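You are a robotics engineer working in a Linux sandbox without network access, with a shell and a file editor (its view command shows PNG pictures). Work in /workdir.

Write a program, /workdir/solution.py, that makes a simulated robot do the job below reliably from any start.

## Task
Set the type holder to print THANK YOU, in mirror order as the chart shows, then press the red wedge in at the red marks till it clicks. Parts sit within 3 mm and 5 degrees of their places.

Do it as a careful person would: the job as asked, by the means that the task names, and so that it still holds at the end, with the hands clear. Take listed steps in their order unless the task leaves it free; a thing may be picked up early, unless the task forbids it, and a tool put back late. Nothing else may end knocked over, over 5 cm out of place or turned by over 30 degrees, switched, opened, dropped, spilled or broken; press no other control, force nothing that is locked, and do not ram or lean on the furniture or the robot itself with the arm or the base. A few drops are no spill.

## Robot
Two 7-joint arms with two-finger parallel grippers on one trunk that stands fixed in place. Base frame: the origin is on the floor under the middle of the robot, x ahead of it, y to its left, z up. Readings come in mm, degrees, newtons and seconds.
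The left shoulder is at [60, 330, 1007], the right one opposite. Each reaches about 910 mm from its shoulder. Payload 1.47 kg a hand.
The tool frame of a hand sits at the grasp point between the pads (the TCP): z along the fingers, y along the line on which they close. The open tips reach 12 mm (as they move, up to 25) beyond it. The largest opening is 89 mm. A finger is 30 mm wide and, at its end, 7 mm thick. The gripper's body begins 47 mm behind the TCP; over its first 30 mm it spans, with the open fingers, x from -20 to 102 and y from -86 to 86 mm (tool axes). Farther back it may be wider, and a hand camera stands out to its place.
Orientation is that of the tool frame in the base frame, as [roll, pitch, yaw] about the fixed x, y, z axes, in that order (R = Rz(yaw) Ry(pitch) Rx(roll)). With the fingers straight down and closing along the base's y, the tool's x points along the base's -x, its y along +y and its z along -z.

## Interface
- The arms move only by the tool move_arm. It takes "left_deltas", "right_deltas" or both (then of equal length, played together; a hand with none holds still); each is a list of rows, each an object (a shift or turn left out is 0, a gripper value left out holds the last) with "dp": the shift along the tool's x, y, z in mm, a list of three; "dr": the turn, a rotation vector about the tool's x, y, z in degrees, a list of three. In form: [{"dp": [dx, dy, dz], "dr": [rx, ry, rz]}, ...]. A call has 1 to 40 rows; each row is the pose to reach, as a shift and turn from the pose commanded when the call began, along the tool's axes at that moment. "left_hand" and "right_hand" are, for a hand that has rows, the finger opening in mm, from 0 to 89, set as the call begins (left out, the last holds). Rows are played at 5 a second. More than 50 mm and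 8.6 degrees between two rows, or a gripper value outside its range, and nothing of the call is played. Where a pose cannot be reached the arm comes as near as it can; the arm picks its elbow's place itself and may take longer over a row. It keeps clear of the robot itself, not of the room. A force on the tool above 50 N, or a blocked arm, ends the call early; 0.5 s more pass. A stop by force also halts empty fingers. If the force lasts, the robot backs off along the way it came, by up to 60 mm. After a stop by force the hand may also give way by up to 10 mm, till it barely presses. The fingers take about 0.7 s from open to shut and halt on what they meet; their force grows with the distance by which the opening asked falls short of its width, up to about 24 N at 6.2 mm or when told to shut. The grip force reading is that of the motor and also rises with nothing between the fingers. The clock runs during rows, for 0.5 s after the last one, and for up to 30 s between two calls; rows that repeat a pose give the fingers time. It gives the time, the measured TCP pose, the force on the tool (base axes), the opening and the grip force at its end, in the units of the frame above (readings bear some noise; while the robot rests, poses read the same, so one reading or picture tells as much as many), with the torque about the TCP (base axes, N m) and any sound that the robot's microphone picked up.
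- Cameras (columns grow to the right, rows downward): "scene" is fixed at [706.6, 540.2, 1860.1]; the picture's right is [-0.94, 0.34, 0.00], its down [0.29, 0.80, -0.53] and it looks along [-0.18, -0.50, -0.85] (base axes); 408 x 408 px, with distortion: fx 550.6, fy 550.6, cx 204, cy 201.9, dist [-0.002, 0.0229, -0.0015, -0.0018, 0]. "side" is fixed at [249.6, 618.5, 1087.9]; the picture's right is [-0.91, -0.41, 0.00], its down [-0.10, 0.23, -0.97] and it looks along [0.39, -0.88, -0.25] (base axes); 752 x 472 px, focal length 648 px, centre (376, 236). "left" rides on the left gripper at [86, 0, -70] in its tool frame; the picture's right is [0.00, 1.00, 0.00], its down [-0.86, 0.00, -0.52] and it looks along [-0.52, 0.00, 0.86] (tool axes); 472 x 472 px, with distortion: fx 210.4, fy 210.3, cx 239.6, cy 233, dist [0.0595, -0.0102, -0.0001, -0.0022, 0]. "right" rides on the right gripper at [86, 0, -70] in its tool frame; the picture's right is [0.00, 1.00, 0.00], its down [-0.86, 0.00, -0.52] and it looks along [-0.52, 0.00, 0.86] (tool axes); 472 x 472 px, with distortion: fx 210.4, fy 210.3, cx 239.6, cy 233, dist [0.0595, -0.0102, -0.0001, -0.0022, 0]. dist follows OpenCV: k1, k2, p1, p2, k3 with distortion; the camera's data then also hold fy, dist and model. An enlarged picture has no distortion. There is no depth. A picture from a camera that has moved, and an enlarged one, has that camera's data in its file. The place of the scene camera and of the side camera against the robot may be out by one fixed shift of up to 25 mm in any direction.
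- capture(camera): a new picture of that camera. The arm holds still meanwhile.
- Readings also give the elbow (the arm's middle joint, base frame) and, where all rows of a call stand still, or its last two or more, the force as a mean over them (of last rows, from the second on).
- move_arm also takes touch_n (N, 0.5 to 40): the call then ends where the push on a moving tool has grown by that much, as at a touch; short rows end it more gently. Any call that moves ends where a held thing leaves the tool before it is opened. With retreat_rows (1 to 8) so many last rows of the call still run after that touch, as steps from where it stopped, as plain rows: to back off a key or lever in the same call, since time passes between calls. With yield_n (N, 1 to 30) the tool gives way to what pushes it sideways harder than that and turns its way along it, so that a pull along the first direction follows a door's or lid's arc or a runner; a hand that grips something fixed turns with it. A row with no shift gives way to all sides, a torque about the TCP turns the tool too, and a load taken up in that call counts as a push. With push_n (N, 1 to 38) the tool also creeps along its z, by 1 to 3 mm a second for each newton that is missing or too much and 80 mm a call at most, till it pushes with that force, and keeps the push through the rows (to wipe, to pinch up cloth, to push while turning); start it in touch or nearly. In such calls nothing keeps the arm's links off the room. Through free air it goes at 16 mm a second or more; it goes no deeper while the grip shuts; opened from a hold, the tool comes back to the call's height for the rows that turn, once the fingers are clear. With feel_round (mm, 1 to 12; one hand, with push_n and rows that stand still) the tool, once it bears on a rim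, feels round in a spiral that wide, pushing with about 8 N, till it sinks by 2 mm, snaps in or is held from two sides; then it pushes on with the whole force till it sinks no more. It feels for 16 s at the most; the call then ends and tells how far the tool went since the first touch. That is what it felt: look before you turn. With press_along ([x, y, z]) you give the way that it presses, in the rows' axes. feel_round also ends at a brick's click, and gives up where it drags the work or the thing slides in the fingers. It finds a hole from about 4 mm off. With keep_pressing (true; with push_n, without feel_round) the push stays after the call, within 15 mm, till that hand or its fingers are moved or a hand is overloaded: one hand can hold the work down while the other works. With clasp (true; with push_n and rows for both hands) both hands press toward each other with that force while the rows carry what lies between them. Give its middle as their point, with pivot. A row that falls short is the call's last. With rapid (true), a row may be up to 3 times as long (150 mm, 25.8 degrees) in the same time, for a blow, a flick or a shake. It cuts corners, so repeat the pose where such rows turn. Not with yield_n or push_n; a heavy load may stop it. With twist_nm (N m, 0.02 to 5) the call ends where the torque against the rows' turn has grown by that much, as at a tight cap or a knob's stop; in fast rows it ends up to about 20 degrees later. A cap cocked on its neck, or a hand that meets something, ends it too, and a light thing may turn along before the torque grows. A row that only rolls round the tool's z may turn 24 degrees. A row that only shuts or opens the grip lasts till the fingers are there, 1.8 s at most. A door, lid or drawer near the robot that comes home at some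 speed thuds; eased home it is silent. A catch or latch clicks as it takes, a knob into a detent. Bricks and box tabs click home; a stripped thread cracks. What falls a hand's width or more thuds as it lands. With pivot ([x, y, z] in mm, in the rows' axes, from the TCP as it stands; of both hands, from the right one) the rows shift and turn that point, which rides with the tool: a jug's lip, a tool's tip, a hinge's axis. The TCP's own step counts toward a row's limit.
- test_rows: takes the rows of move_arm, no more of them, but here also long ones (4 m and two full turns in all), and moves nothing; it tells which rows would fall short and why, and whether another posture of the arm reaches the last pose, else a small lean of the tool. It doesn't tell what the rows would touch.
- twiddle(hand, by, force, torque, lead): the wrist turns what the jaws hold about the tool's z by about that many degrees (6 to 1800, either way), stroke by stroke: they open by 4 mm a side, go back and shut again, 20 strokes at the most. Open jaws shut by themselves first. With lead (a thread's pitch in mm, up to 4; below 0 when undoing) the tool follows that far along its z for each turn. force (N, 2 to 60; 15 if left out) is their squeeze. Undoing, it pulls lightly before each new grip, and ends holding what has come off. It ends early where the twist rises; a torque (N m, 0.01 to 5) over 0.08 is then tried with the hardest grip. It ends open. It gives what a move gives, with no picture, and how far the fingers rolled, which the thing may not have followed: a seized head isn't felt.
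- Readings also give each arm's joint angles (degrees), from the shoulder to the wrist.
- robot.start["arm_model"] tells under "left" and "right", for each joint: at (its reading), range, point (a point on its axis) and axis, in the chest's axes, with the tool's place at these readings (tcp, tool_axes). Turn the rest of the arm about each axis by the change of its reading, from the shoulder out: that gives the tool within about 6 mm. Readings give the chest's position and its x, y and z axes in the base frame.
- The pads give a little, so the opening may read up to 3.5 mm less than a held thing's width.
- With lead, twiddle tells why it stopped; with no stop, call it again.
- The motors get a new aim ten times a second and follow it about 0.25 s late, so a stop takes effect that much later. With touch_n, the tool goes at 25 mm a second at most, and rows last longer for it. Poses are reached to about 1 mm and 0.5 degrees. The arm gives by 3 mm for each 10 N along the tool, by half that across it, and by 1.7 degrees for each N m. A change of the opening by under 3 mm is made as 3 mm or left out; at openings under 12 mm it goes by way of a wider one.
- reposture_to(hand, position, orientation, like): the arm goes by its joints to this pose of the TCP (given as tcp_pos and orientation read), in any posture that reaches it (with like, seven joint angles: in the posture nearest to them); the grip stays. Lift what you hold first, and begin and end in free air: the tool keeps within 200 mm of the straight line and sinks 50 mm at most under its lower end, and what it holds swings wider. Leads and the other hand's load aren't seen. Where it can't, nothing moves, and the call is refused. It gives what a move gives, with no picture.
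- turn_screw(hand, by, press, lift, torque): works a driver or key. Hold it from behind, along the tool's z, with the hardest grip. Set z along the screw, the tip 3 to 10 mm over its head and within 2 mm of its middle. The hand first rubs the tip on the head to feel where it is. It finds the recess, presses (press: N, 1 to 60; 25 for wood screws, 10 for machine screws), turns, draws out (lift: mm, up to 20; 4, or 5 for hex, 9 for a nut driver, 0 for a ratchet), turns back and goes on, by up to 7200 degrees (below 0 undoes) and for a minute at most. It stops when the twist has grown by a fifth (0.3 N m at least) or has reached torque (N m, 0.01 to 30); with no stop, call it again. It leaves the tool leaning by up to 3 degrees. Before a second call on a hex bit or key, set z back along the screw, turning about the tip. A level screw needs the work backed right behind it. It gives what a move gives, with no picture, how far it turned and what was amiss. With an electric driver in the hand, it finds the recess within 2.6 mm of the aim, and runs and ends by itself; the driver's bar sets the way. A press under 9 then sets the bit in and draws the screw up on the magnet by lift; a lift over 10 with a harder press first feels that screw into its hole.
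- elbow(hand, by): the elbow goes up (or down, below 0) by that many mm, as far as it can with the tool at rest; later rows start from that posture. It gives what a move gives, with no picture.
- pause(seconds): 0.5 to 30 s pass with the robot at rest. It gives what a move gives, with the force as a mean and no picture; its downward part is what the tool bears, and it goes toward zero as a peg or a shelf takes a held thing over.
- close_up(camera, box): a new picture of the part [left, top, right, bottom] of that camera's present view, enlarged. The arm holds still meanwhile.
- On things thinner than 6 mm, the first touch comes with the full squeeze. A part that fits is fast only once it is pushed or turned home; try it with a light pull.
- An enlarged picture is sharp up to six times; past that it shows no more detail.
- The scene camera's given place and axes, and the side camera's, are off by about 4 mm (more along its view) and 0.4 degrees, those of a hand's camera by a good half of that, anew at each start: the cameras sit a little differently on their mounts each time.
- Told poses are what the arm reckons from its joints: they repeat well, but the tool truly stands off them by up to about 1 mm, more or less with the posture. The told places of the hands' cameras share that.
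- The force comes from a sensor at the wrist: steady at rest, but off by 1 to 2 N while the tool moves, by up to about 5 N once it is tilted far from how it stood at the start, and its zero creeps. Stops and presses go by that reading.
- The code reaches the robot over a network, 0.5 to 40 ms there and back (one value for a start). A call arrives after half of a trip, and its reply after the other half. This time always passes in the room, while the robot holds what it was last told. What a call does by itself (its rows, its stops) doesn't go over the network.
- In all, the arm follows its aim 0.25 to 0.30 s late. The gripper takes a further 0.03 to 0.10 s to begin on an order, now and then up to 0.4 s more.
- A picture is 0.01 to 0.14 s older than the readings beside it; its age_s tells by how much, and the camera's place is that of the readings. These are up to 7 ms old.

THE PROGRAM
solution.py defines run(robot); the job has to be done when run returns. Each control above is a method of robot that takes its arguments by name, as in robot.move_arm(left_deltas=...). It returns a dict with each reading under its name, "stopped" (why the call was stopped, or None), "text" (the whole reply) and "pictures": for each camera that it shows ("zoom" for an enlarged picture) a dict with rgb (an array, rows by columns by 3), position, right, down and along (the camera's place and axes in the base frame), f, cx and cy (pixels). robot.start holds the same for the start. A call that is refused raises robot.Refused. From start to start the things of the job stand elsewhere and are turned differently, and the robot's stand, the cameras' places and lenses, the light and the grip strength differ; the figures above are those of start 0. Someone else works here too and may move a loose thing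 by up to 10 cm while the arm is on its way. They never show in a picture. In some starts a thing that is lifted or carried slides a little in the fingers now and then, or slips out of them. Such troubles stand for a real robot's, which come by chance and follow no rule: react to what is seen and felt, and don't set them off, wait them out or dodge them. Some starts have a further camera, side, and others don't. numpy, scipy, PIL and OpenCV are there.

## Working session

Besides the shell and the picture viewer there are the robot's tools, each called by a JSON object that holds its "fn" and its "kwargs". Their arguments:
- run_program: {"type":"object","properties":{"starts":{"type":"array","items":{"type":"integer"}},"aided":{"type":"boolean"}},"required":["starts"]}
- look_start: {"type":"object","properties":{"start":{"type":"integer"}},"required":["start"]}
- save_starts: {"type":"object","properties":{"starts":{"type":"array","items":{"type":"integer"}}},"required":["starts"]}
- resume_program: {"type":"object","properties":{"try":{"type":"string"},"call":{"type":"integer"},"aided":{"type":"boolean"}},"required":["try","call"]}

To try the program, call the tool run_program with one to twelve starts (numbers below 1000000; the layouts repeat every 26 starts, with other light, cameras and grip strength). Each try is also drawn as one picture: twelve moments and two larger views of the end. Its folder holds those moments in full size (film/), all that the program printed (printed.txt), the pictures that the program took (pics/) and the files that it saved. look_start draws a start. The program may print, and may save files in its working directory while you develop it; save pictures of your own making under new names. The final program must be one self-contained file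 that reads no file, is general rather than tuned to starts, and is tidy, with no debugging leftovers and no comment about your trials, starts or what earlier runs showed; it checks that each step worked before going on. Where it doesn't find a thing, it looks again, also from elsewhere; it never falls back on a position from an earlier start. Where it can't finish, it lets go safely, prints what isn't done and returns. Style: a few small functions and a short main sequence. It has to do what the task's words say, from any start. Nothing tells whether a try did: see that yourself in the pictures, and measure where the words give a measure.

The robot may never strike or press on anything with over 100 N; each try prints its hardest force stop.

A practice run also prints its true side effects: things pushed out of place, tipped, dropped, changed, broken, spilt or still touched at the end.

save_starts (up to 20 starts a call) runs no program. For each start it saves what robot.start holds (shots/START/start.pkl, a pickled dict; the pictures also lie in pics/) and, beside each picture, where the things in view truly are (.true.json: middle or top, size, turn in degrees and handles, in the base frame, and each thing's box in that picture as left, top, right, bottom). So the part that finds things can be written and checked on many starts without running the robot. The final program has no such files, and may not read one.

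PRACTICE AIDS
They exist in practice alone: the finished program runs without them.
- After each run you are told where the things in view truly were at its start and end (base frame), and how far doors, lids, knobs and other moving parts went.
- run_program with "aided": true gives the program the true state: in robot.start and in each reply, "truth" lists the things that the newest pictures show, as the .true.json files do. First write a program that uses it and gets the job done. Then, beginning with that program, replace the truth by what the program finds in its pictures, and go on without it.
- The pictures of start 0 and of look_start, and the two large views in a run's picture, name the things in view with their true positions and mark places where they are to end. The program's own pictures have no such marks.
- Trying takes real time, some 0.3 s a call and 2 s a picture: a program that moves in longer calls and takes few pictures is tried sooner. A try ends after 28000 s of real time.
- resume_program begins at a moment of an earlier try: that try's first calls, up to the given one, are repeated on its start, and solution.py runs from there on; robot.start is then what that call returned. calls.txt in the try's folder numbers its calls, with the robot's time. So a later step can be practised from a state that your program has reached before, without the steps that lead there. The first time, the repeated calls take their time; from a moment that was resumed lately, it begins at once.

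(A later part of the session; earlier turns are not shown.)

```bash
cd /workdir; cat src/h_plan.py src/i_handle.py; cat dev/x_stress.py dev/x_log.py dev/build.sh
```

```text
# ---------------------------------------------------------------- planning grasps

HOVER, LIFT = pose(z=60), pose(z=40)
FINGER_REACH, FINGER_ROOM, SPARE_OPENING = 25, 1.7, 9
GRASP_ANGLES = [quarter + angle for quarter in range(0, 360, 90) for angle in (0, 20, 35, 55, 70)]
STANDING = [pose(yaw=yaw) for yaw in range(0, 360, 45)]
LYING = [turn @ pose(pitch=pitch, roll=roll) for turn in STANDING for pitch, roll in ((90, 0), (-90, 0), (0, 90), (0, -90))]


@functools.cache
def bites(shape, axis, angle):
    """The grasps across one axis of a piece from one angle, as tool poses in its frame, the firmest first."""
    attitude = frame(np.roll(np.eye(3), axis - 1, axis=0), 0) @ pose(pitch=angle)
    face = grid(*(np.arange(size) + 0.5 - size / 2 if index != axis else [0] for index, size in enumerate(shape.size)))
    found = []
    for offset, depth in itertools.product(np.linspace(-11.5, 11.5, 11), range(4, -8, -1)):
        grasp = attitude @ pose(offset, 0, depth - FINGER_REACH)
        x, _, z = apply(inv(grasp), face).T
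        area = np.sum((abs(x) < 15) & (z < FINGER_REACH))
        found += [(abs(offset) - area, grasp)] * int(area > 55)
    return [grasp for _, grasp in sorted(found, key=lambda pair: pair[0])]


def grasp_width(shape, grasp):
    return round(shape.size @ abs(grasp[:3, 1]))


def finger_room(shape, grasp, T, solids):
    """The room that the hand has when it takes or leaves a piece at the pose T."""
    width = grasp_width(shape, grasp)
    return min(hand_gap(T @ grasp, opening, solids) for opening in (width + SPARE_OPENING, width))


def near(solids, T):
    return [solid for solid in solids if solid.distance(T[:3, 3]) < 170]


def points_down(tool, slope):
    """Whether the fingers point downward, and close along a line that slopes by no more than that."""
    return tool[2, 2] < -0.5 and abs(tool[2, 1]) < slope


def can_reach(arm, tool, slope):
    return points_down(tool, slope) and all(arm.posture(up @ tool) is not None for up in (np.eye(4), HOVER))


def all_ways(bench, shape):
    """Each arm with each angle at which it may hold a piece, and the grasps from that angle."""
    return [(arm, [grasp @ pose(yaw=flip) for grasp in bites(shape, axis, angle)])
            for axis, angle, flip, arm in itertools.product(range(3), GRASP_ANGLES, (0, 180), bench.arms)]


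def moves(bench, shape, ways, T, targets, solids):
    """Each target to which a piece can be brought from the pose T, with the arm and the grasp for it."""
    @functools.cache
    def takes(index):
        (arm, grasps), around = ways[index], near(solids, T)
        failed = any(other is arm and agree(tool, T @ grasps[0], 25, 10) for other, tool in bench.tried)
        return not failed and can_reach(arm, T @ grasps[0], 0.35) and [
            grasp for grasp in grasps if finger_room(shape, grasp, T, around) > FINGER_ROOM]

    def leaves(index, target):
        (arm, grasps), around = ways[index], near(solids, target)
        if points_down(target @ grasps[0], 0.1) and takes(index) and can_reach(arm, target @ grasps[0], 0.1):
            for grasp in takes(index):
                if (finger_room(shape, grasp, target, around) > FINGER_ROOM
                        and can_reach(arm, T @ grasp, 0.35) and can_reach(arm, target @ grasp, 0.1)):
                    return arm, grasp, target
        return None

    def awkwardness(index, target):
        arm, grasps = ways[index]
        leans = sum((1 + (end @ grasps[0])[2, 2]) ** 2 for end in (T, target))
        return leans + 0.01 * bench.arms.index(arm) + 0.005 * abs(grasps[0][2, 1])

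    downward = [index for index, (_, grasps) in enumerate(ways) if points_down(T @ grasps[0], 0.35)]
    for target in targets:
        ranked = sorted(downward, key=lambda index: awkwardness(index, target))
        yield from itertools.islice(filter(None, (leaves(index, target) for index in ranked)), 1)


def resting_poses(bench, piece, turns):
    """Poses of a piece on free parts of the board, the roomy and near ones first."""
    spots = apply(bench.holder, grid(range(-250, 251, 10), range(-50, 121, 10), [BOARD_TOP]))
    room = gap(spots + (0, 0, 20), [solid for solid in bench.solids(without=piece)
                                    if solid.corners[:, 2].max() > spots[0, 2] + 1])
    merit = np.minimum(room, 50) - 0.05 * norm(spots - piece.place, axis=1) - 0.08 * norm(spots - bench.arms[0].pivots[0], axis=1)
    chosen = []
    for spot in spots[room > 22][np.argsort(-merit[room > 22])]:
        if all(norm(spot - other) > 45 for other in chosen):
            chosen.append(spot)
    turns = [frame(bench.holder[:3, :3], 0) @ turn for turn in turns]
    return [pose(*spot - (0, 0, apply(turn, piece.shape.hull.corners)[:, 2].min())) @ turn
            for spot in chosen[:14] for turn in turns]


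def plan_move(bench, piece, slot, is_due):
    """A move that sets a piece into a slot if it is due, or else one that brings it a step nearer to that; or None.

    The steps lead from lying to standing to the slot. Where no square grasp has room, a skewed one is taken.
    """
    solids, ways = bench.solids(without=piece), all_ways(bench, piece.shape)
    steps = [[slot], resting_poses(bench, piece, STANDING), resting_poses(bench, piece, LYING)]
    steep = [(arm, grasps) for arm, grasps in ways if grasps[0][2, 2] < -0.9 and abs(grasps[0][1, 1]) > 0.9]

    def options(T, step, skew=0):
        twist = frame(Rotation.from_rotvec(skew * T[2, :3], degrees=True).as_matrix(), 0)
        skewed = [(arm, twist @ grasps) for arm, grasps in (ways if step else steep)]
        return moves(bench, piece.shape, skewed, T, steps[step], solids)

    for skew in (0, 15, -15, 30, -30):
        for step in range(0 if is_due and not skew else 1, 3):
            for arm, grasp, target in itertools.islice(options(piece.pose, step, skew), 30):
                if step == 0 or any(options(target, step - 1)):
                    return arm, grasp, target
    return None


def tracks(bench, start, goal):
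    """Ways to carry a piece: straight or in front of the holder, and first those on which a slip would do the least harm."""
    (first, _, low), (last, _, high) = apply(inv(bench.holder), [start, goal]).clip(-250, 250)
    middles = np.array([start, goal]), apply(bench.holder, [(first, -48, low), (last, -48, high)])
    things = [piece.solid() for piece in bench.pieces] + [solid.moved(bench.holder) for solid in (HOLDER, CHART)]

    def risk(track):
        points = np.vstack([spread(a, b, 5)[1:] for a, b in itertools.pairwise(track)])
        _, inward, height = (apply(inv(bench.holder), points) - (0, TABLE_EDGE, TABLE_TOP)).T
        points[:, 2] = bench.holder[2, 3] - 10
        return height @ (0.1 + 8 * np.exp(-inward / 30) + np.exp(-gap(points, things).clip(10) / 15))

    return sorted((np.array([start, *middle + (0, 0, lift), goal]) for middle in middles for lift in (0, 20)), key=risk)


# ---------------------------------------------------------------- handling pieces

def glide_freely(arm, goal, **options):
    stopped = arm.glide(goal, **options)['stopped']
    if stopped or not agree(arm.tool, goal, 4, 3):
        arm.aim = arm.tool
        raise Trouble(stopped or 'a pose was not reached')


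def rise(bench, arm):
    """Go straight up until the fingers and their load are above the pieces."""
    height = bench.holder[2, 3] + 70 - arm.aim[2, 3]
    if height > 1:
        arm.glide(pose(z=height) @ arm.aim, step=8)


def pick_up(bench, arm, piece, grasp):
    width = grasp_width(piece.shape, grasp)
    if not arm.calibrated:
        bench.look_at(piece.place, 290, arms=[arm])
    bench.make_way(arm)
    arm.grip(width + SPARE_OPENING)
    arm.travel(HOVER @ piece.pose @ grasp)
    glide_freely(arm, arm.aim)
    bench.confirm(arm, piece)
    if finger_room(piece.shape, grasp, piece.pose, bench.solids(without=piece)) < 0.5:
        raise Trouble('the fingers have no room')
    bench.pieces.remove(piece)
    glide_freely(arm, pose(z=32) @ piece.pose @ grasp, hold=1)
    glide_freely(arm, piece.pose @ grasp, step=4, touch_n=4)
    arm.grip(0)
    if not piece.shape.size[abs(grasp[:3, 1]).argmax()] - 2 < arm.opening < width + 2:
        arm.grip(arm.opening + SPARE_OPENING)
        raise Trouble('a piece is not well in the fingers')
    arm.load = piece, grasp
    glide_freely(arm, LIFT @ arm.aim, step=8, hold=1)


def grasp_seen(arm, shape, grasp):
    """The grasp as the camera shows it, for a piece may have slid in the fingers; None if it can't be made out."""
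    T = arm.tool @ inv(grasp)
    view, (across, closing, down) = arm.close_up(T[:3, 3], 30), arm.tool[:3, :3].T
    fits = []
    for x, z, turn in grid(range(-6, 7, 3), range(-6, 7, 3), range(-16, 17, 8)):
        guess = frame(Rotation.from_rotvec(turn * closing, degrees=True).as_matrix() @ T[:3, :3],
                      T[:3, 3] + x * across + z * down)
        share, seen = fit_edges(view, shape.outline, guess, shifts_and_turn(closing), (1.5, 1, 0.6))
        fits.append((share - np.dot(apart(T, seen), (0.02, 0.003)), seen))
    score, seen = best(fits)
    return inv(seen) @ arm.tool if score > 0.45 else None


def carry(bench, arm, target):
    """Bring the piece in the fingers over a target. Returns the grasp as it is then, if it still suits the target."""
    piece, grasp = arm.load
    ways = tracks(bench, (arm.aim @ inv(grasp))[:3, 3], (LIFT @ target)[:3, 3])
    arm.travel(LIFT @ target @ grasp, apply(inv(grasp), piece.shape.points), ways)
    glide_freely(arm, arm.aim)
    if arm.opening < 5:
        raise Trouble('a piece has slipped out')
    seen = grasp_seen(arm, piece.shape, grasp)
    if seen is not None:
        arm.load = piece, seen
        if (not agree(seen, grasp, 2, 3) and arm.posture(target @ seen) is None
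                or finger_room(piece.shape, seen, target, bench.solids()) < -1.5):
            raise Trouble('a piece has slid in the fingers')
    return seen


def let_go(bench, arm):
    arm.grip(arm.opening + SPARE_OPENING)
    arm.load = None
    rise(bench, arm)


def put_down(bench, arm, target):
    carry(bench, arm, target)
    goal = target @ arm.load[1]
    glide_freely(arm, pose(z=20) @ goal, hold=1)
    if not arm.glide(pose(z=4) @ goal, step=3, touch_n=3, hold=1)['stopped']:
        arm.glide(pose(z=-8) @ goal, step=0.7, touch_n=2)
    let_go(bench, arm)


def set_aside(bench, arm):
    """Put what the fingers hold on a free part of the board, or failing that straight down."""
    (piece, grasp), solids = arm.load, bench.solids()
    for target in resting_poses(bench, piece, STANDING) + resting_poses(bench, piece, LYING):
        if (can_reach(arm, target @ grasp, 0.1) and finger_room(piece.shape, grasp, target, solids) > 0.5
                and arm.route(LIFT @ target @ grasp, apply(inv(grasp), piece.shape.points))):
            return put_down(bench, arm, target)
    arm.glide(pose(z=-110) @ arm.aim, step=3, touch_n=2)
    let_go(bench, arm)


def insert(bench, arm, shape, slot):
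    """Lower a piece into the channel; a block goes in a little way off its neighbour and is slid up to it."""
    grasp = carry(bench, arm, bench.holder @ slot)
    if grasp is None:
        raise Trouble('the piece in the fingers is not to be made out')
    hand = box((-17, 17), (-45, 45), (-30, 27)).moved(arm.tool), shape.hull.moved(arm.tool @ inv(grasp))
    bench.refit_holder(arm.picture(86, 0, 300), hand)

    def at(x, z):
        return bench.holder @ pose(x, 0, z) @ slot @ grasp

    aside = 3 if shape is BLOCK else 0
    glide_freely(arm, at(aside, 32), hold=1)
    glide_freely(arm, at(aside, 12), step=4, touch_n=4, hold=1)
    if shape is BLOCK:
        glide_freely(arm, at(aside, 2), step=1.2, touch_n=8, hold=1)
        arm.glide(at(-4, 2), step=0.5, touch_n=2)
        arm.glide(pose(z=-5) @ arm.aim, step=0.7, touch_n=3)
    else:
        arm.glide(at(0, 0), step=0.7, touch_n=5)
    let_go(bench, arm)


def free_hands(bench):
    """Lift the hands off the table, put down what they hold, and note where that may be found."""
    for arm in bench.arms:
        rise(bench, arm)
        if arm.load:
            if arm.opening > 5:
                set_aside(bench, arm)
            bench.leads.append(arm.tool[:3, 3])
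        arm.load = None


def move(bench, piece, slot, is_due):
    """Set a piece into a slot if it is due, or bring it a step nearer to that."""
    goal = bench.holder @ slot
    plan = plan_move(bench, piece, goal, is_due)
    if not plan:
        bench.tried = []
        bench.inspect(piece)
        raise Trouble('there is no way to move a piece')
    arm, grasp, target = plan
    bench.tried.append((arm, piece.pose @ grasp))
    bench.leads = [piece.place]
    pick_up(bench, arm, piece, grasp)
    if target is goal:
        insert(bench, arm, piece.shape, slot)
    else:
        put_down(bench, arm, target)
    piece.pose, bench.leads = target, [target[:3, 3]]
    bench.pieces.append(piece)
    if target is goal and bench.holds(piece, slot):
        bench.line.append(piece)
    else:
        bench.inspect(piece)
    bench.leads = []


def work_on(bench, sign, slot):
    """Take the next step toward having the piece with a sign in its slot; strays on the holder come first."""
    free_hands(bench)
    while bench.leads:
        bench.look_round(bench.leads.pop())
    loose = [piece for piece in bench.pieces if piece not in bench.line]
    pieces = ([piece for piece in loose if bench.on_holder(piece)] or [piece for piece in loose if piece.sign == sign]
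              or [piece for piece in loose if not piece.sign])
    if not pieces:
        return bench.survey()
    piece = min(pieces, key=lambda piece: apart(piece.pose, bench.holder @ slot)[0])
    if piece.upright and not piece.known:
        bench.inspect(piece)
    if piece.sign == sign or not piece.upright or bench.on_holder(piece):
        move(bench, piece, slot, piece.known and piece.sign == sign)
    elif not piece.sign:
        bench.pieces.remove(piece)


def set_piece(bench, sign, slot):
    count, bench.tried = len(bench.line), []
    for _ in range(20):
        try:
            work_on(bench, sign, slot)
        except Trouble as trouble:
            print(f'{sign}: {trouble}')
        if len(bench.line) > count:
            return
    raise Trouble(f'the {sign} could not be set')


def press_wedge(bench):
    """Press on the wedge's head, with the fingers clear of the last block, harder each time till it clicks."""
    arm, over = bench.point_at(WEDGE_SLOT @ pose(11.5, 0, WEDGE.size[2] / 2))
    clicked = any(arm.glide(pose(z=-12) @ over, step=0.7, touch_n=force).get('heard') for force in (17, 22, 27))
    arm.glide(LIFT @ over)
    if not clicked:
        raise Trouble('the wedge does not click')


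def proofread(bench):
    for piece, slot in zip(bench.line, [*SLOTS, WEDGE_SLOT]):
        if not bench.holds(piece, slot):
            raise Trouble(f'the {piece.sign} is not seen in its place')


def clear_hands(bench):
    free_hands(bench)
    bench.make_way()


# ---------------------------------------------------------------- the job

def persist(step, bench):
    """Give a step three tries."""
    for _ in range(2):
        try:
            return step(bench)
        except Trouble as trouble:
            print(f'{trouble}; trying again')
    return step(bench)


def run(robot):
    bench, order = Bench(robot), [*LINE, 'wedge']
    try:
        persist(Bench.find_holder, bench)
        for sign, slot in zip(order, [*SLOTS, WEDGE_SLOT]):
            set_piece(bench, sign, slot)
        persist(press_wedge, bench)
        persist(proofread, bench)
        print('The line is set and the wedge has clicked.')
    except Trouble as trouble:
        print(f'Not done: {trouble}. Pieces still to be set: {order[len(bench.line):]}.')
    try:
        persist(clear_hands, bench)
    except Trouble as trouble:
        print(f'The hands are not parked: {trouble}.')


# ---- dev only: lets go of the load now and then, to exercise the recovery
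def stress(L,S,hf):
    rng=np.random.default_rng(int(abs(S.get('seed',0))+Arm.__dict__.get('x',0)) or None); g=Arm.sweep
    def sweep(a,joints,*x):
        g(a,joints,*x)
        if a.load and a.opening>5 and rng.uniform()<0.11:
            L(S['n'],'DROP',a.load[0].sign,hf(a.tool@inv(a.load[1]))); a.grip(a.opening+8); a.grip(0); raise Trouble('dropped on purpose')
    Arm.sweep=sweep


# ---- dev logging
import pickle, traceback, time as _time
_run=run
def run(robot):
    np.set_printoptions(precision=1,suppress=True,linewidth=200)
    pickle.dump({k:v for k,v in robot.start.items() if k!='pictures'},open('start.pkl','wb'))
    f=open('log.txt','w'); S=dict(n=0,b=None); rec=[]; sw=[]
    def L(*a): __import__('builtins').print(*a,file=f,flush=True)
    def hf(T):
        b=S['b']
        if b is None or b.holder is None: return T[:3,3]
        A=inv(b.holder)@T; return f"{A[:3,3]} y{yaw_of(A):.1f} t{np.degrees(np.arccos(min(1,abs(A[2,2])))):.1f}{'' if A[2,2]>0 else 'd'}"
    def wrap(name):
        g=getattr(robot,name)
        def w(**k):
            t0=S.get('t') or 0; r0=S.get('r',robot.start)
            try: r=g(**k)
            except robot.Refused as e:
                L(S['n'],'REFUSED',name,str(e)[:80],np.array(S.get(k.get('hand','right')+'_joint angles')),np.array(k.get('like'))); raise
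            if name=='reposture_to':
                key=k['hand']+'_joint angles'; sw.append((S['n']+1,k['hand'],S.get(key) or robot.start[key],k['like'],r[key],r['time']-t0,r['stopped']))
            for key in ('left_joint angles','right_joint angles'): S[key]=r.get(key,S.get(key))
            S['n']+=1; S['r']=r; S['t']=r.get('time',S.get('t')); return r
        setattr(robot,name,w)
    for n in ('move_arm','reposture_to','close_up','pause'): wrap(n)
    def dump(name,a):
        b=S['b']
        pickle.dump(dict(holder=b.holder,pieces=[(p.shape is WEDGE,p.pose,p.sign,p.known,p in b.line) for p in b.pieces],arms=[(x.joints,x.aim,x.tool,x.opening) for x in b.arms],args=[x.pose if isinstance(x,Piece) else x for x in a if isinstance(x,(np.ndarray,Piece))]),open(f"state_{S['n']}_{name}.pkl",'wb'))
    def patch(owner,name,after):
        g=owner[name] if isinstance(owner,dict) else getattr(owner,name)
        def w(*a,**k):
            try: r=g(*a,**k)
            except Trouble as e:
                L(S['n'],'!!',name,e); dump(name,a); raise
            after(r,*a,**k); return r
        if isinstance(owner,dict): owner[name]=w
        else: setattr(owner,name,w)
    G=globals()
    def snd(r): return 'HEARD '+r['heard'] if r.get('heard') else ''
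    patch(Bench,'__init__',lambda r,b,rb:S.update(b=b))
    patch(Arm,'glide',lambda r,a,goal,**k:L(S['n'],'  gl',a.side[0],hf(a.tool),'e',(a.tool-goal)[:3,3]@S['b'].holder[:3,:3],'F',np.array(r[a.side+'_contact_force'])@S['b'].holder[:3,:3],'w',a.opening,k.get('touch_n',''),(r['stopped'] or '')[:60],snd(r)))
    patch(Arm,'travel',lambda r,a,goal,*x:L(S['n'],'  tr',a.side[0],hf(a.tool),a.joints.round().astype(int),snd(S['r'])))
    patch(Arm,'calibrate',lambda r,a:(L('cal',a.side,r,a.mount_error[:3,3]) if not S.get(a.side) else None,S.update({a.side:r})))
    patch(G,'fit_piece',lambda r,v,sh,p,*x:(L(S['n'],' fit','W' if sh is WEDGE else 'B',round(r[0],2),hf(r[1])),rec.append((S['n'],'piece',sh is WEDGE,r[1],v.axes,v.eye,v.focal,v.centre))))
    patch(G,'read_block',lambda r,*a:L('   read',r[0],r[2]))
    def pb(r,sc):
        pass
    def pf(r,v,ef,T,fr,re,bl=()):
        if S.get('trace'):
            p=apply(r[1],ef(apply(inv(r[1]),v.eye))[:,0]); p=p[np.all([v.shows(p),*(~b.hides(v.eye,p) for b in bl)],axis=0)]
            S.setdefault('fits',[]).append((r[0],r[1],T,(S['n'],'edges',p,v.axes,v.eye,v.focal,v.centre)))
    patch(G,'fit_edges',pf)
    def traced(owner,name):
        g=owner[name] if isinstance(owner,dict) else getattr(owner,name)
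        def w(*a,**k):
            S['trace']=S.get('trace',0)+1; S['fits']=[]
            try: return g(*a,**k)
            finally:
                S['trace']-=1
                if S['fits']:
                    T0=S['fits'][len(S['fits'])//2 if name=='grasp_seen' else 0][2]
                    sc,T,_,r=max(S['fits'],key=lambda f:f[0]-(name=='grasp_seen')*np.dot(apart(T0,f[1]),(0.02,0.003))); rec.append(r)
                    L(S['n'],' ',name,round(sc,2),'n',len(r[2]),'d',(T-T0)[:3,3]@S['b'].holder[:3,:3],turn_of(inv(T0)@T)); S['fits']=[]
        owner.__setitem__(name,w) if isinstance(owner,dict) else setattr(owner,name,w)
    traced(G,'grasp_seen'); traced(Bench,'refit_holder'); traced(Bench,'holds')
    patch(Bench,'find_holder',lambda r,b:L('holder',b.holder[:3,3],yaw_of(b.holder)))
    patch(Bench,'survey',lambda r,b:L('SURVEY',[(p.sign,p.known,apply(inv(b.holder),p.place)[:2].round().astype(int).tolist()) for p in b.pieces]))
    patch(G,'plan_move',lambda r,b,p,s,d:(L(S['n'],'NOPLAN',p.sign,hf(p.pose)),dump('noplan',(p,s))) if r is None else L(S['n'],'PLAN',p.sign,hf(p.pose),'->',hf(r[2]),r[0].side,'grasp',r[1][:3,3],r[1][:3,2]))
    patch(G,'work_on',lambda *a:None)
    patch(G,'press_wedge',lambda *a:L(S['n'],'PRESSED time',S['t']))
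    patch(G,'set_piece',lambda r,b,sg,sl:L(S['n'],'SET',sg,hf(b.line[-1].pose),'want',sl[0,3],'time',S['t']))
    if 'stress' in G: stress(L,S,hf)
    G['print']=lambda *a:L('>>',*a) if not str(a[0]).startswith(('The line','Not done','The hands')) else __import__('builtins').print(str(a[0])[:70])
    try: _run(robot)
    except Exception: L(traceback.format_exc()); __import__('builtins').print(traceback.format_exc()[-300:])
    pickle.dump(rec,open('rec.pkl','wb')); pickle.dump(sw,open('sweeps.pkl','wb'))
#!/bin/bash
cd /workdir; cat src/[a-z]_*.py "$@" > solution.py; python3 -c "import ast;ast.parse(open('solution.py').read())"; wc -l solution.py
```

```bash
cd /workdir; cat dev/ctx.sh dev/sum.py; for s in 44 45 50 52 54; do echo == $s; grep -n -E "DROP|>>|NOPLAN|SET " runs/032_start$s/log.txt | cut -c1-150 | tail -45; done
```

```text
#!/bin/bash
# ctx.sh RUN from to : log lines between two call numbers
awk -v a=$2 -v b=$3 '{ if ($1 ~ /^[0-9]+$/) n=$1; if (n>=a && n<=b) print }' runs/$1*/log.txt | sed 's/  */ /g; s/stopped in row [0-9]* ([a-z]* hand): the force on the tool.*/TOUCH/; s/; the commanded pose.*//' | cut -c1-${W:-130}
# sum.py RUNPREFIX : digest of the logs
import sys,glob,re,collections
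for d in sorted(glob.glob('/workdir/runs/'+sys.argv[1]+'*'),key=lambda d:(d[:17],int(d.split('start')[1]))):
    try: L=open(d+'/log.txt').read().split('\n')
    except OSError: continue
    s=int(d.split('start')[1]); n=sum(' SET ' in l for l in L); t=[l.split()[-1] for l in L if 'PRESSED' in l]
    print(f"== {d[14:]} L{s%26} set {n} plans {sum(' PLAN ' in l for l in L)} surveys {sum(l.startswith('SURVEY') for l in L)} pressed {t} calF {sum(l.startswith('cal') and 'False' in l for l in L)}")
    ev=[l[:110] for l in L if '!! work_on' in l or 'NOPLAN' in l or 'Error' in l or 'trying again' in l or '!! set_piece' in l]
    ev+=[l.split()[0]+' '+l[l.index('HEARD'):] for l in L if 'HEARD' in l and 'snap' not in l]
    for l in ev[:int(sys.argv[2]) if len(sys.argv)>2 else 8]: print('    ',l.replace('!! work_on ',''))
== 44
94:91 SET flower [-85.6  -0.5   3.5] y-0.5 t0.0 want -86.0 time 88.2
136:>> U: a piece is not well in the fingers
211:250 SET U [-69.5  -0.6   3.5] y-0.5 t0.0 want -70.0 time 335.9
227:267 DROP O [148.5 -48.5  25.3] y-156.2 t1.3
232:>> O: dropped on purpose
283:322 SET O [-53.6  -0.4   3.5] y-0.1 t0.0 want -54.0 time 420.2
310:358 SET Y [-37.5  -0.2   3.5] y0.5 t0.0 want -38.0 time 472.0
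336:387 SET heart [-21.5  -0.5   3.5] y-0.2 t0.0 want -22.0 time 513.8
347:399 DROP K [-235.6  -48.5   17.1] y169.8 t0.2
352:>> K: dropped on purpose
407:476 SET K [-5.8 -0.7  3.5] y-0.5 t0.0 want -6.0 time 639.5
418:489 DROP N [135.  -69.1  25.3] y-8.7 t0.1
423:>> N: dropped on purpose
466:542 SET N [10.1 -0.1  3.5] y-0.5 t0.0 want 10.0 time 722.7
479:>> A: stopped (right hand): the held thing left the tool; the commanded pose is now the measured one
539:642 SET A [26.2 -0.6  3.5] y-0.4 t0.0 want 26.0 time 857.3
550:655 DROP H [192.1  -1.1  29.7] y147.3 t0.3
555:>> H: dropped on purpose
573:682 DROP None [169.9   2.   24. ] y113.5 t74.5
578:>> H: dropped on purpose
640:766 DROP H [ 99.6 -23.7  33.3] y-0.6 t0.1
645:>> H: dropped on purpose
666:>> H: a piece has slid in the fingers
672:>> H: a piece has slid in the fingers
705:850 DROP H [41.8 -0.1 42.8] y-0.1 t0.1
710:>> H: dropped on purpose
727:>> H: a piece is not where it was
741:>> H: a piece is not where it was
747:895 NOPLAN None [62.2 -0.3  1.1] y92.1 t87.5d
753:>> H: a piece is not where it was
774:>> H: a piece is not where it was
792:>> H: a piece is not well in the fingers
814:991 NOPLAN None [58.7 -1.6  1.3] y88.0 t89.7
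819:>> H: there is no way to move a piece
820:996 NOPLAN None [59.5 -1.7  1.3] y87.6 t89.7
825:>> H: there is no way to move a piece
826:1000 NOPLAN None [59.6 -0.9  2.2] y87.2 t89.0d
831:>> H: there is no way to move a piece
833:1006 NOPLAN None [59.7 -0.9  2.2] y87.8 t89.0d
838:>> H: there is no way to move a piece
839:1011 NOPLAN None [59.6 -0.9  2.2] y87.6 t89.0d
844:>> H: there is no way to move a piece
== 45
72:80 DROP flower [141.6 -18.2  29.6] y-159.0 t0.5
77:>> flower: dropped on purpose
117:129 SET flower [-86.9  -0.4   3.5] y-1.1 t0.0 want -86.0 time 142.1
143:160 SET U [-70.1  -0.    3.5] y-0.6 t0.0 want -70.0 time 187.5
157:>> O: a piece is not where it was
177:202 DROP O [-53.5  -0.5  43.5] y-0.0 t0.2
182:>> O: dropped on purpose
255:310 SET O [-54.2  -0.    3.5] y-0.4 t0.0 want -54.0 time 376.0
267:330 DROP Y [-95.6  31.8  35.6] y-69.7 t0.3
272:>> Y: dropped on purpose
353:451 SET Y [-38.2  -0.1   3.5] y-0.1 t0.0 want -38.0 time 591.1
379:479 SET heart [-22.2  -0.8   3.5] y-0.6 t0.0 want -22.0 time 632.8
390:493 DROP K [-76.7 -48.4  35.7] y-19.7 t5.9
395:>> K: dropped on purpose
412:>> K: the fingers have no room
427:536 DROP None [ -3.3 -50.9  24.7] y-47.5 t78.0
432:>> K: dropped on purpose
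== 50
71:85 DROP flower [-33.1 -52.7  29.1] y-107.6 t0.0
76:>> flower: dropped on purpose
107:127 SET flower [-86.8   0.1   3.5] y0.4 t0.0 want -86.0 time 152.0
133:161 SET U [-70.5   0.4   3.5] y-0.6 t0.0 want -70.0 time 203.1
144:175 DROP O [ 89.1 -47.7  29.4] y-71.7 t3.1
149:>> O: dropped on purpose
185:>> O: a piece is not where it was
234:288 SET O [-54.7   0.2   3.5] y-0.2 t0.0 want -54.0 time 391.4
260:319 SET Y [-39.    0.2   3.5] y0.6 t0.0 want -38.0 time 436.6
271:331 DROP heart [117.4 -78.5  22.1] y165.6 t0.2
276:>> heart: dropped on purpose
316:>> heart: stopped (right hand): the held thing left the tool; the commanded pose is now the measured one
355:437 DROP heart [-21.6  -0.   43.8] y0.0 t0.1
360:>> heart: dropped on purpose
377:463 DROP None [170.   -3.3  26.4] y1.2 t67.1
382:>> heart: dropped on purpose
458:563 SET heart [-22.6   0.5   3.5] y-0.7 t0.0 want -22.0 time 757.3
470:580 DROP K [-195.4  -11.9   26.5] y-32.6 t0.2
475:>> K: dropped on purpose
497:>> K: stopped (right hand): the held thing left the tool; the commanded pose is now the measured one
530:655 SET K [-7.2  0.3  3.5] y0.6 t0.0 want -6.0 time 888.4
541:669 DROP N [58.8 41.4 56.7] y-24.8 t0.2
546:>> N: dropped on purpose
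605:741 SET N [9.  0.2 3.5] y-0.3 t0.0 want 10.0 time 1003.1
631:773 SET A [25.   0.6  3.5] y-0.4 t0.0 want 26.0 time 1048.6
657:804 SET H [40.9 -0.4  3.5] y0.2 t0.0 want 42.0 time 1095.2
669:821 DROP T [-161.3   81.9   26.2] y-107.2 t8.8
674:>> T: dropped on purpose
== 52
68:84 DROP flower [-89.5 -27.5  33.7] y-116.8 t0.6
73:>> flower: dropped on purpose
93:112 DROP flower [-40.3 -13.4  37.2] y-37.6 t0.1
98:>> flower: dropped on purpose
133:159 SET flower [-86.5  -0.5   3.5] y0.0 t0.0 want -86.0 time 180.8
143:>> U: a piece is not where it was
171:208 SET U [-70.   -0.2   3.5] y-0.2 t0.0 want -70.0 time 250.7
197:237 SET O [-54.3  -0.7   3.5] y0.1 t0.0 want -54.0 time 292.7
209:252 DROP Y [-110.9  -47.7   29.4] y14.0 t0.2
214:>> Y: dropped on purpose
237:>> Y: a piece has slid in the fingers
239:291 DROP None [193.1 -49.5  31.6] y-100.9 t73.8
244:>> Y: dropped on purpose
263:326 DROP None [-151.8  -50.6   26.5] y-16.3 t44.6
268:>> Y: dropped on purpose
292:>> Y: stopped (left hand): the held thing left the tool; the commanded pose is now the measured one
312:392 DROP None [-149.7  -28.1   23.5] y131.0 t89.9d
317:>> Y: dropped on purpose
332:>> Y: the fingers have no room
388:497 SET Y [-38.8  -0.4   3.5] y0.6 t0.0 want -38.0 time 644.8
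414:528 SET heart [-22.6  -1.    3.5] y-0.6 t0.0 want -22.0 time 690.9
461:582 SET K [-6.9 -0.6  3.5] y1.1 t0.0 want -6.0 time 768.4
478:>> N: a piece has slid in the fingers
480:605 DROP None [ 29.  -69.8  19.6] y-145.6 t53.5
485:>> N: dropped on purpose
503:632 DROP None [190.4 -86.9  20.9] y-102.5 t78.2
508:>> N: dropped on purpose
529:>> N: a piece has slid in the fingers
581:744 DROP None [-187.8  -66.7   23.8] y53.3 t61.8
586:>> N: dropped on purpose
== 54
95:108 DROP U [-228.9   18.3   26.9] y-48.0 t4.4
100:>> U: dropped on purpose
123:>> U: a piece has slid in the fingers
189:235 SET U [-70.1  -0.5   3.5] y0.3 t0.0 want -70.0 time 313.3
200:247 DROP O [125.7  33.1  29.6] y-169.1 t0.1
205:>> O: dropped on purpose
248:306 DROP O [ 93.8 -24.5  34. ] y0.6 t1.7
253:>> O: dropped on purpose
295:364 DROP O [166.4 -37.8  30.4] y-134.2 t0.7
300:>> O: dropped on purpose
320:391 DROP None [226.7 -41.5  27.1] y22.8 t90.0d
325:>> O: dropped on purpose
405:497 SET O [-54.1  -0.3   3.5] y-0.1 t0.0 want -54.0 time 656.5
417:515 DROP Y [-129.9   18.9   52.6] y-107.0 t0.1
422:>> Y: dropped on purpose
481:599 SET Y [-38.4  -0.5   3.5] y0.0 t0.0 want -38.0 time 798.1
492:613 DROP heart [-22.1  -0.3  43.7] y-0.3 t0.1
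497:>> heart: dropped on purpose
532:655 SET heart [-22.3  -0.6   3.5] y0.1 t0.0 want -22.0 time 870.2
544:>> K: a piece is not well in the fingers
563:690 DROP K [-124.1  -47.9   32.5] y-109.6 t0.1
568:>> K: dropped on purpose
602:734 SET K [-6.4 -0.4  3.5] y-0.8 t0.0 want -6.0 time 969.2
626:>> N: a piece is not where it was
638:782 DROP N [170.5 -33.3  31.5] y11.1 t1.6
643:>> N: dropped on purpose
720:891 SET N [ 9.2 -0.9  3.5] y-0.0 t0.0 want 10.0 time 1197.3
746:924 SET A [25.  -0.8  3.5] y0.6 t0.0 want 26.0 time 1246.5
758:940 DROP H [ 60.9 -68.3  25.2] y65.4 t0.7
763:>> H: dropped on purpose
810:996 SET H [41.  -1.   3.5] y-0.1 t0.0 want 42.0 time 1337.4
836:1026 SET T [56.4 -0.8  3.5] y0.6 t0.0 want 58.0 time 1381.2
847:1038 DROP flower [138.8  52.7  34.1] y-51.2 t1.3
852:>> flower: dropped on purpose
884:1082 SET flower [72.4 -1.   3.5] y0.4 t0.0 want 74.0 time 1460.3
895:1096 DROP wedge [160.  -51.3  41.3] y-179.9 t89.8
900:>> wedge: dropped on purpose
922:1127 DROP wedge [154.9 -48.2  27.6] y-47.6 t76.6
927:>> wedge: dropped on purpose
967:1184 DROP wedge [129.8 -24.5  36.1] y0.3 t0.5
972:>> wedge: dropped on purpose
987:>> wedge: the fingers have no room
1000:1226 DROP wedge [141.6 -34.4  28.5] y108.6 t0.8
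1005:>> wedge: dropped on purpose
1034:1271 SET wedge [87.7 -0.6  2. ] y-0.8 t0.0 want 88.0 time 1729.2
```

```bash
cd /workdir; W=170 bash dev/ctx.sh 032_start45 490 700 | head -120; ls runs/032_start45 | head -30
```

```text
490 gl r [-208.5 -20.6 57. ] y122.4 t20.0d e [-0.2 0.1 -0.1] F [0.1 0. 0.2] w 22.0 
493 DROP K [-76.7 -48.4 35.7] y-19.7 t5.9
494 gl r [-63.1 -52.9 65.1] y160.1 t14.0d e [-0.6 -0.3 -0.3] F [-0. 0.2 0. ] w 30.0 
495 gl r [-63.1 -52.9 65.1] y160.1 t14.0d e [-0.6 -0.3 -0.3] F [0.1 0.2 0.1] w 0.0 
495 !! travel dropped on purpose
495 !! work_on dropped on purpose
>> K: dropped on purpose
496 gl r [-61.9 -52.8 69.7] y160.1 t14.0d e [ 0.6 -0.2 -0.3] F [-0.1 0.5 0. ] w 0.0 
498 tr r [ -62.5 -122.9 196.3] y90.0 t0.2d [ 36 12 -4 102 1 66 33] 
499 gl r [ -62.7 -122.8 196.4] y90.1 t0.2d e [-0.7 -0. 0.4] F [ 0.3 0. -0.1] w 60.4 
501 fit B 0 [-161.4 -140.7 -8. ] y90.3 t0.0
502 fit B 0.67 [-55.4 -52.8 -14.7] y-45.9 t83.9
504 tr r [-218.4 -73.9 195.7] y90.1 t0.2d [42 44 -1 52 0 83 42] 
505 gl r [-218.2 -73.8 196.2] y90.1 t0.1d e [-0.3 0.3 0.2] F [0.2 0.3 0.3] w 60.4 
507 fit B 0.16 [-256.9 -201.5 -22.1] y-176.3 t90.0
508 fit B 0 [-280.1 -138.7 -8. ] y90.3 t0.0
510 fit B 0.16 [ -95.5 -182.7 -19.5] y-134.2 t0.0d
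510 PLAN None [-55.4 -52.8 -14.7] y-45.9 t83.9 -> [160. -50. -10.6] y0.0 t0.0 right grasp [-18.7 0. 18.7] [ 0.6 0. -0.8]
511 gl r [-218.2 -73.8 196.2] y90.1 t0.1d e [-0.3 0.3 0.2] F [0.2 0.2 0.2] w 31.2 
514 tr r [-45.6 -66.2 65.4] y128.8 t48.7d [ 22 25 -1 138 -24 -33 8] 
515 gl r [-46.1 -65.9 65.7] y128.9 t48.7d e [-0.7 0.1 -0.2] F [-0.7 -0.5 0.3] w 31.2 
516 fit B 0.71 [-55.6 -53. -16.2] y-28.9 t90.0
517 !! work_on the fingers have no room
>> K: the fingers have no room
518 gl r [-45.9 -66.3 70. ] y128.9 t48.7d e [-0.5 -0.3 0. ] F [-0.5 -0.3 0.4] w 31.2 
520 tr r [ -55.7 -123.1 196.5] y90.1 t0.4d [ 29 11 4 103 -1 66 33] 
521 gl r [ -55.7 -123. 195.7] y90.1 t0.3d e [-0.3 -0.2 -0.3] F [0.2 0.4 0.3] w 60.4 
523 fit B 0 [-106.4 -141.4 -8. ] y90.3 t0.0
524 fit B 0 [-130.7 -142.9 -8. ] y90.3 t0.0
525 PLAN None [-55.6 -53. -16.2] y-28.9 t90.0 -> [160. -50. -10.6] y0.0 t0.0 right grasp [-23.8 0. 16.6] [ 0.8 0. -0.6]
526 gl r [ -55.7 -123. 195.7] y90.1 t0.3d e [-0.3 -0.2 -0.3] F [0.2 0.3 0.3] w 31.2 
528 tr r [-45.3 -66.2 68. ] y-52.6 t35.1d [ 69 24 -37 124 87 14 99] 
529 gl r [-45.8 -66.2 68. ] y-52.4 t35.0d e [-0.4 -0.1 0.4] F [-0.3 -0.2 0.5] w 31.2 
530 fit B 0.84 [-54.8 -52.5 -16.2] y-57.3 t90.0
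532 gl r [-44.7 -65. 39.8] y-52.4 t35.0d e [-0.1 0.6 0.2] F [-0.2 -0.1 0.5] w 31.2 
533 gl r [-44.6 -65. 8. ] y-52.4 t35.0d e [0. 0.6 0.4] F [-0.6 -0.2 0.5] w 31.2 4 
534 gl r [-44.6 -65. 8.1] y-52.4 t35.0d e [0. 0.6 0.5] F [-0.5 -0.3 0.7] w 22.0 
535 gl r [-44.3 -65.9 47.2] y-52.4 t35.0d e [ 0.3 -0.3 -0.4] F [-0.2 0.1 0.4] w 22.0 
536 DROP None [ -3.3 -50.9 24.7] y-47.5 t78.0
537 gl r [ 7.9 -54. 51.4] y-28.8 t23.4d e [ 0.3 -0.1 0.1] F [-0.4 0.2 0.1] w 30.0 
538 gl r [ 7.9 -54. 51.4] y-28.8 t23.4d e [ 0.3 -0.1 0.1] F [-0.3 0.3 0.1] w 0.0 
538 !! travel dropped on purpose
538 !! work_on dropped on purpose
>> K: dropped on purpose
539 gl r [ 8.2 -54. 69.8] y-28.8 t23.4d e [ 0.6 -0.1 -0.2] F [-0.2 0.3 0.4] w 0.0 
541 tr r [ 8.1 -123.9 195.4] y89.9 t0.1d [ 35 5 -9 111 1 64 26] 
542 gl r [ 7.9 -123.7 195.7] y90.1 t0.1d e [-0.3 0.3 -0.3] F [-0.1 -0. 0.1] w 60.4 
545 tr r [ -54.8 -123.4 195.9] y90.1 t0.1d [ 31 11 1 103 0 66 32] 
546 gl r [ -56.3 -123. 195.7] y90.1 t0.0d e [-0.6 0. -0.3] F [ 0.1 0.2 -0.1] w 60.4 
550 tr r [130.4 90. 196.3] y0.1 t0.2d [ 9 44 -1 52 1 84 98] 
551 gl r [130.3 90.3 195.6] y0.1 t0.2d e [ 0.3 0.3 -0.4] F [0.2 0.3 0.3] w 60.4 
554 fit B 0.32 [ 63.2 -156.8 -19.6] y149.8 t0.0
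556 tr r [129.9 -80.5 196.1] y0.3 t0.1d [ 29 6 -18 110 2 64 100] 
557 gl r [130.1 -80.1 196.1] y0.2 t0.2d e [ 0.1 -0.1 0.1] F [-0. 0.5 0.1] w 60.4 
560 tr r [-109.3 -49.8 195.9] y-0.0 t0.2d [ 33 30 -1 75 0 75 123] 
561 gl r [-110.3 -50.3 196. ] y-0.0 t0.2d e [-0.3 -0.3 0. ] F [-0. 0.5 -0.1] w 60.4 
565 tr r [-260.6 -149.8 196.2] y90.2 t0.1d [49 37 1 65 -1 78 50] 
566 gl r [-260.4 -149.6 196.4] y90.0 t0.1d e [-0.4 0.4 0.4] F [0.3 0.4 0.2] w 60.4 
571 tr r [ 176.9 -240.2 253.2] y-179.8 t0.3d [-14 -30 18 134 10 76 -91] 
574 tr l [-329.5 100.4 196. ] y-0.1 t0.2d [ 8 51 2 41 -1 88 -81] 
575 gl l [-329.6 100.3 195.8] y-0.1 t0.3d e [ 0.4 0.3 -0.2] F [ 0.1 -0.2 0.2] w 60.0 
SURVEY [('wedge', True, [229, -110]), ('H', True, [334, -106]), ('flower', True, [289, -102]), ('T', True, [-43, -105]), ('S', True, [-156, 15]), ('E', True, [-251, 15]),
580 tr l [-483.5 -243.6 253.9] y-179.6 t0.3d [ -9 -29 0 134 0 74 81] 
584 tr r [190.6 89.7 196.1] y-0.1 t0.3d [ 14 43 -20 57 13 82 88] 
585 gl r [190.3 89.6 195.9] y-0.0 t0.3d e [ 0.3 -0.4 -0.1] F [ 0.2 0.3 -0.1] w 60.4 
589 tr r [260.2 -10.1 196.1] y-90.0 t0.2d [ 29 21 -39 94 14 70 167] 
590 gl r [260. -9.9 196. ] y-89.8 t0.2d e [-0. 0.1 0. ] F [ 0.4 0.4 -0.1] w 60.4 
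593 fit B 0.22 [ 86.8 -146.1 -22.1] y-97.2 t90.0
594 fit B 0.2 [ 252.5 -150. -22.1] y-90.4 t90.0
595 fit B 0.25 [ 83.2 -151.9 -25.2] y135.0 t90.0
596 fit B 0.23 [ 254. -146.6 -22.1] y-89.8 t90.0
597 fit B 0.2 [ 56.6 -156.7 -25.2] y0.6 t90.0
603 tr r [ 20. 20.1 195.8] y-90.2 t0.3d [ 20 32 0 73 0 76 -160] 
604 gl r [ 19.7 20. 195.8] y-90.3 t0.2d e [-0.3 0. -0.2] F [0.1 0.6 0.1] w 60.4 
607 fit B 0.13 [ -49.2 -143.4 -19.6] y88.3 t0.0
609 tr r [-150.7 -30.9 196.6] y-135.0 t0.3d [ 37 41 -3 58 2 81 -101] 
610 gl r [-150.5 -30.9 196.5] y-134.9 t0.2d e [-0. -0.4 0.5] F [ 0.1 0.5 -0.3] w 60.4 
613 fit B 0.22 [-232.6 -148.9 -22.1] y-90.5 t90.0
614 fit B 0.21 [-234.6 -152.8 -22.1] y-89.9 t90.0
616 tr r [ 177. -240.3 253.6] y-179.6 t0.1d [-15 -30 19 134 10 76 -91] 
618 tr l [-199.7 30.2 196.3] y90.0 t0.1d [21 37 0 64 0 79 21] 
619 gl l [-200. 30.2 196.5] y90.2 t0.1d e [-0. 0.2 0.5] F [ 0.2 -0.2 0.2] w 60.0 
SURVEY [('wedge', True, [229, -110]), ('H', True, [334, -106]), ('flower', True, [289, -102]), ('T', True, [-43, -105]), ('S', True, [-156, 15]), ('E', True, [-251, 15]),
623 tr l [-483.6 -244.2 253.3] y-179.8 t0.0d [ -9 -28 0 134 0 75 81] 
625 tr r [240.3 20.8 195.4] y89.8 t0.1d [ 13 25 -19 85 8 71 -6] 
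626 gl r [239.9 20.3 195.7] y90.0 t0.0d e [-0.1 0.3 -0.3] F [0.4 0.3 0. ] w 60.0 
632 tr r [ 240.3 -149.9 195.7] y90.1 t0.1d [-42 -12 38 127 8 63 -8] 
633 gl r [ 240.1 -149.6 195.8] y90.1 t0.2d e [ 0.1 0.4 -0.2] F [ 0.2 0.3 -0.2] w 60.4 
637 tr r [ 0. -119.8 195.6] y90.1 t0.1d [ 26 7 0 109 0 65 27] 
638 gl r [ 0.1 -120. 195.9] y90.2 t0.1d e [ 0.1 0. -0.1] F [ 0.1 0.3 -0.2] w 60.4 
640 fit B 0 [ -86.8 -143.1 -8. ] y90.3 t0.0
641 fit B 0 [ -67.1 -140.6 -8. ] y90.3 t0.0
643 fit B 0.17 [ 51. -149.5 -22.1] y0.9 t90.0
644 tr r [-218.8 -149.3 195.7] y90.1 t0.1d [45 29 2 78 -1 74 47] 
645 gl r [-219.7 -149.7 195.5] y90.1 t0.1d e [ 0.3 0.3 -0.5] F [ 0.1 0.2 -0.1] w 60.4 
647 fit B 0.22 [-392.2 -152.9 -19.5] y90.1 t0.0d
648 fit B 0.23 [-265. -152.1 -25.2] y178.7 t90.0
652 tr r [ 176.7 -239.6 253.1] y-179.9 t0.1d [-14 -30 19 134 10 76 -90] 
654 tr l [-219.4 29.8 196.1] y89.9 t0.0d [19 35 1 68 0 77 19] 
655 gl l [-219.6 29.7 196. ] y89.9 t0.0d e [ 0.4 -0.3 0. ] F [ 0.3 -0.2 0. ] w 60.0 
SURVEY [('wedge', True, [229, -110]), ('H', True, [334, -106]), ('flower', True, [289, -102]), ('T', True, [-43, -105]), ('S', True, [-156, 15]), ('E', True, [-251, 15]),
659 tr l [-482.6 -243.7 253.5] y-179.7 t0.1d [ -9 -28 0 134 0 75 81] 
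663 tr r [209.8 90.2 196.3] y0.2 t0.2d [ 11 42 -17 57 11 82 86] 
664 gl r [210. 90.6 196.4] y0.2 t0.1d e [-0. 0.6 0.4] F [0.3 0.3 0. ] w 60.4 
667 fit B 0.7 [ 287.2 -101.8 -19.6] y178.2 t0.0
669 tr r [209.8 -80.6 195.7] y0.1 t0.3d [ 37 4 -36 112 3 64 90] 
670 gl r [209.8 -80.1 195.9] y0.1 t0.1d e [-0.2 -0.1 -0.1] F [ 0.3 0.3 -0.1] w 60.4 
676 tr r [109.6 -49.9 195.9] y-179.7 t0.1d [ 15 12 -3 102 1 66 -78] 
677 gl r [109.9 -50. 196. ] y-179.9 t0.0d e [-0.1 -0. 0. ] F [-0. 0.4 -0.1] w 60.0 
680 tr r [-110.2 -79.6 195.9] y-179.9 t0.2d [ 35 25 -1 84 0 72 -55] 
681 gl r [-109.9 -79.8 195.8] y-179.9 t0.0d e [ 0.1 0.2 -0.2] F [ 0.4 0.2 -0.1] w 60.0 
685 tr r [ 176.5 -239.1 253.3] y-179.5 t0.1d [-15 -30 19 134 10 75 -91] 
687 tr l [-180.9 30. 196.2] y90.0 t0.1d [23 39 0 61 0 80 22] 
688 gl l [-179.5 29.5 196.2] y89.9 t0.1d e [ 0.5 -0.5 0.2] F [ 0.5 -0.1 0.3] w 60.0 
SURVEY [('wedge', True, [229, -110]), ('H', True, [334, -106]), ('T', True, [-43, -105]), ('S', True, [-156, 15]), ('E', True, [-251, 15]), ('R', True, [-155, 70]), ('A',
692 tr l [-482.2 -242.1 253.8] y-179.7 t0.2d [ -9 -28 0 134 0 75 81] 
696 tr r [130.2 90.8 196.2] y-0.0 t0.2d [ 9 44 -1 53 1 83 98] 
697 gl r [130.1 90.5 196. ] y0.1 t0.2d e [0.1 0.5 0. ] F [ 0.2 0.2 -0.1] w 60.0 
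calls.txt
film
film.png
log.txt
pics
printed.txt
rec.pkl
solution.py
start.pkl
state_1151_set_piece.pkl
state_175_work_on.pkl
state_204_travel.pkl
state_204_work_on.pkl
state_332_travel.pkl
state_332_work_on.pkl
state_495_travel.pkl
state_495_work_on.pkl
state_517_work_on.pkl
state_538_travel.pkl
state_538_work_on.pkl
state_82_travel.pkl
state_82_work_on.pkl
sweeps.pkl
```

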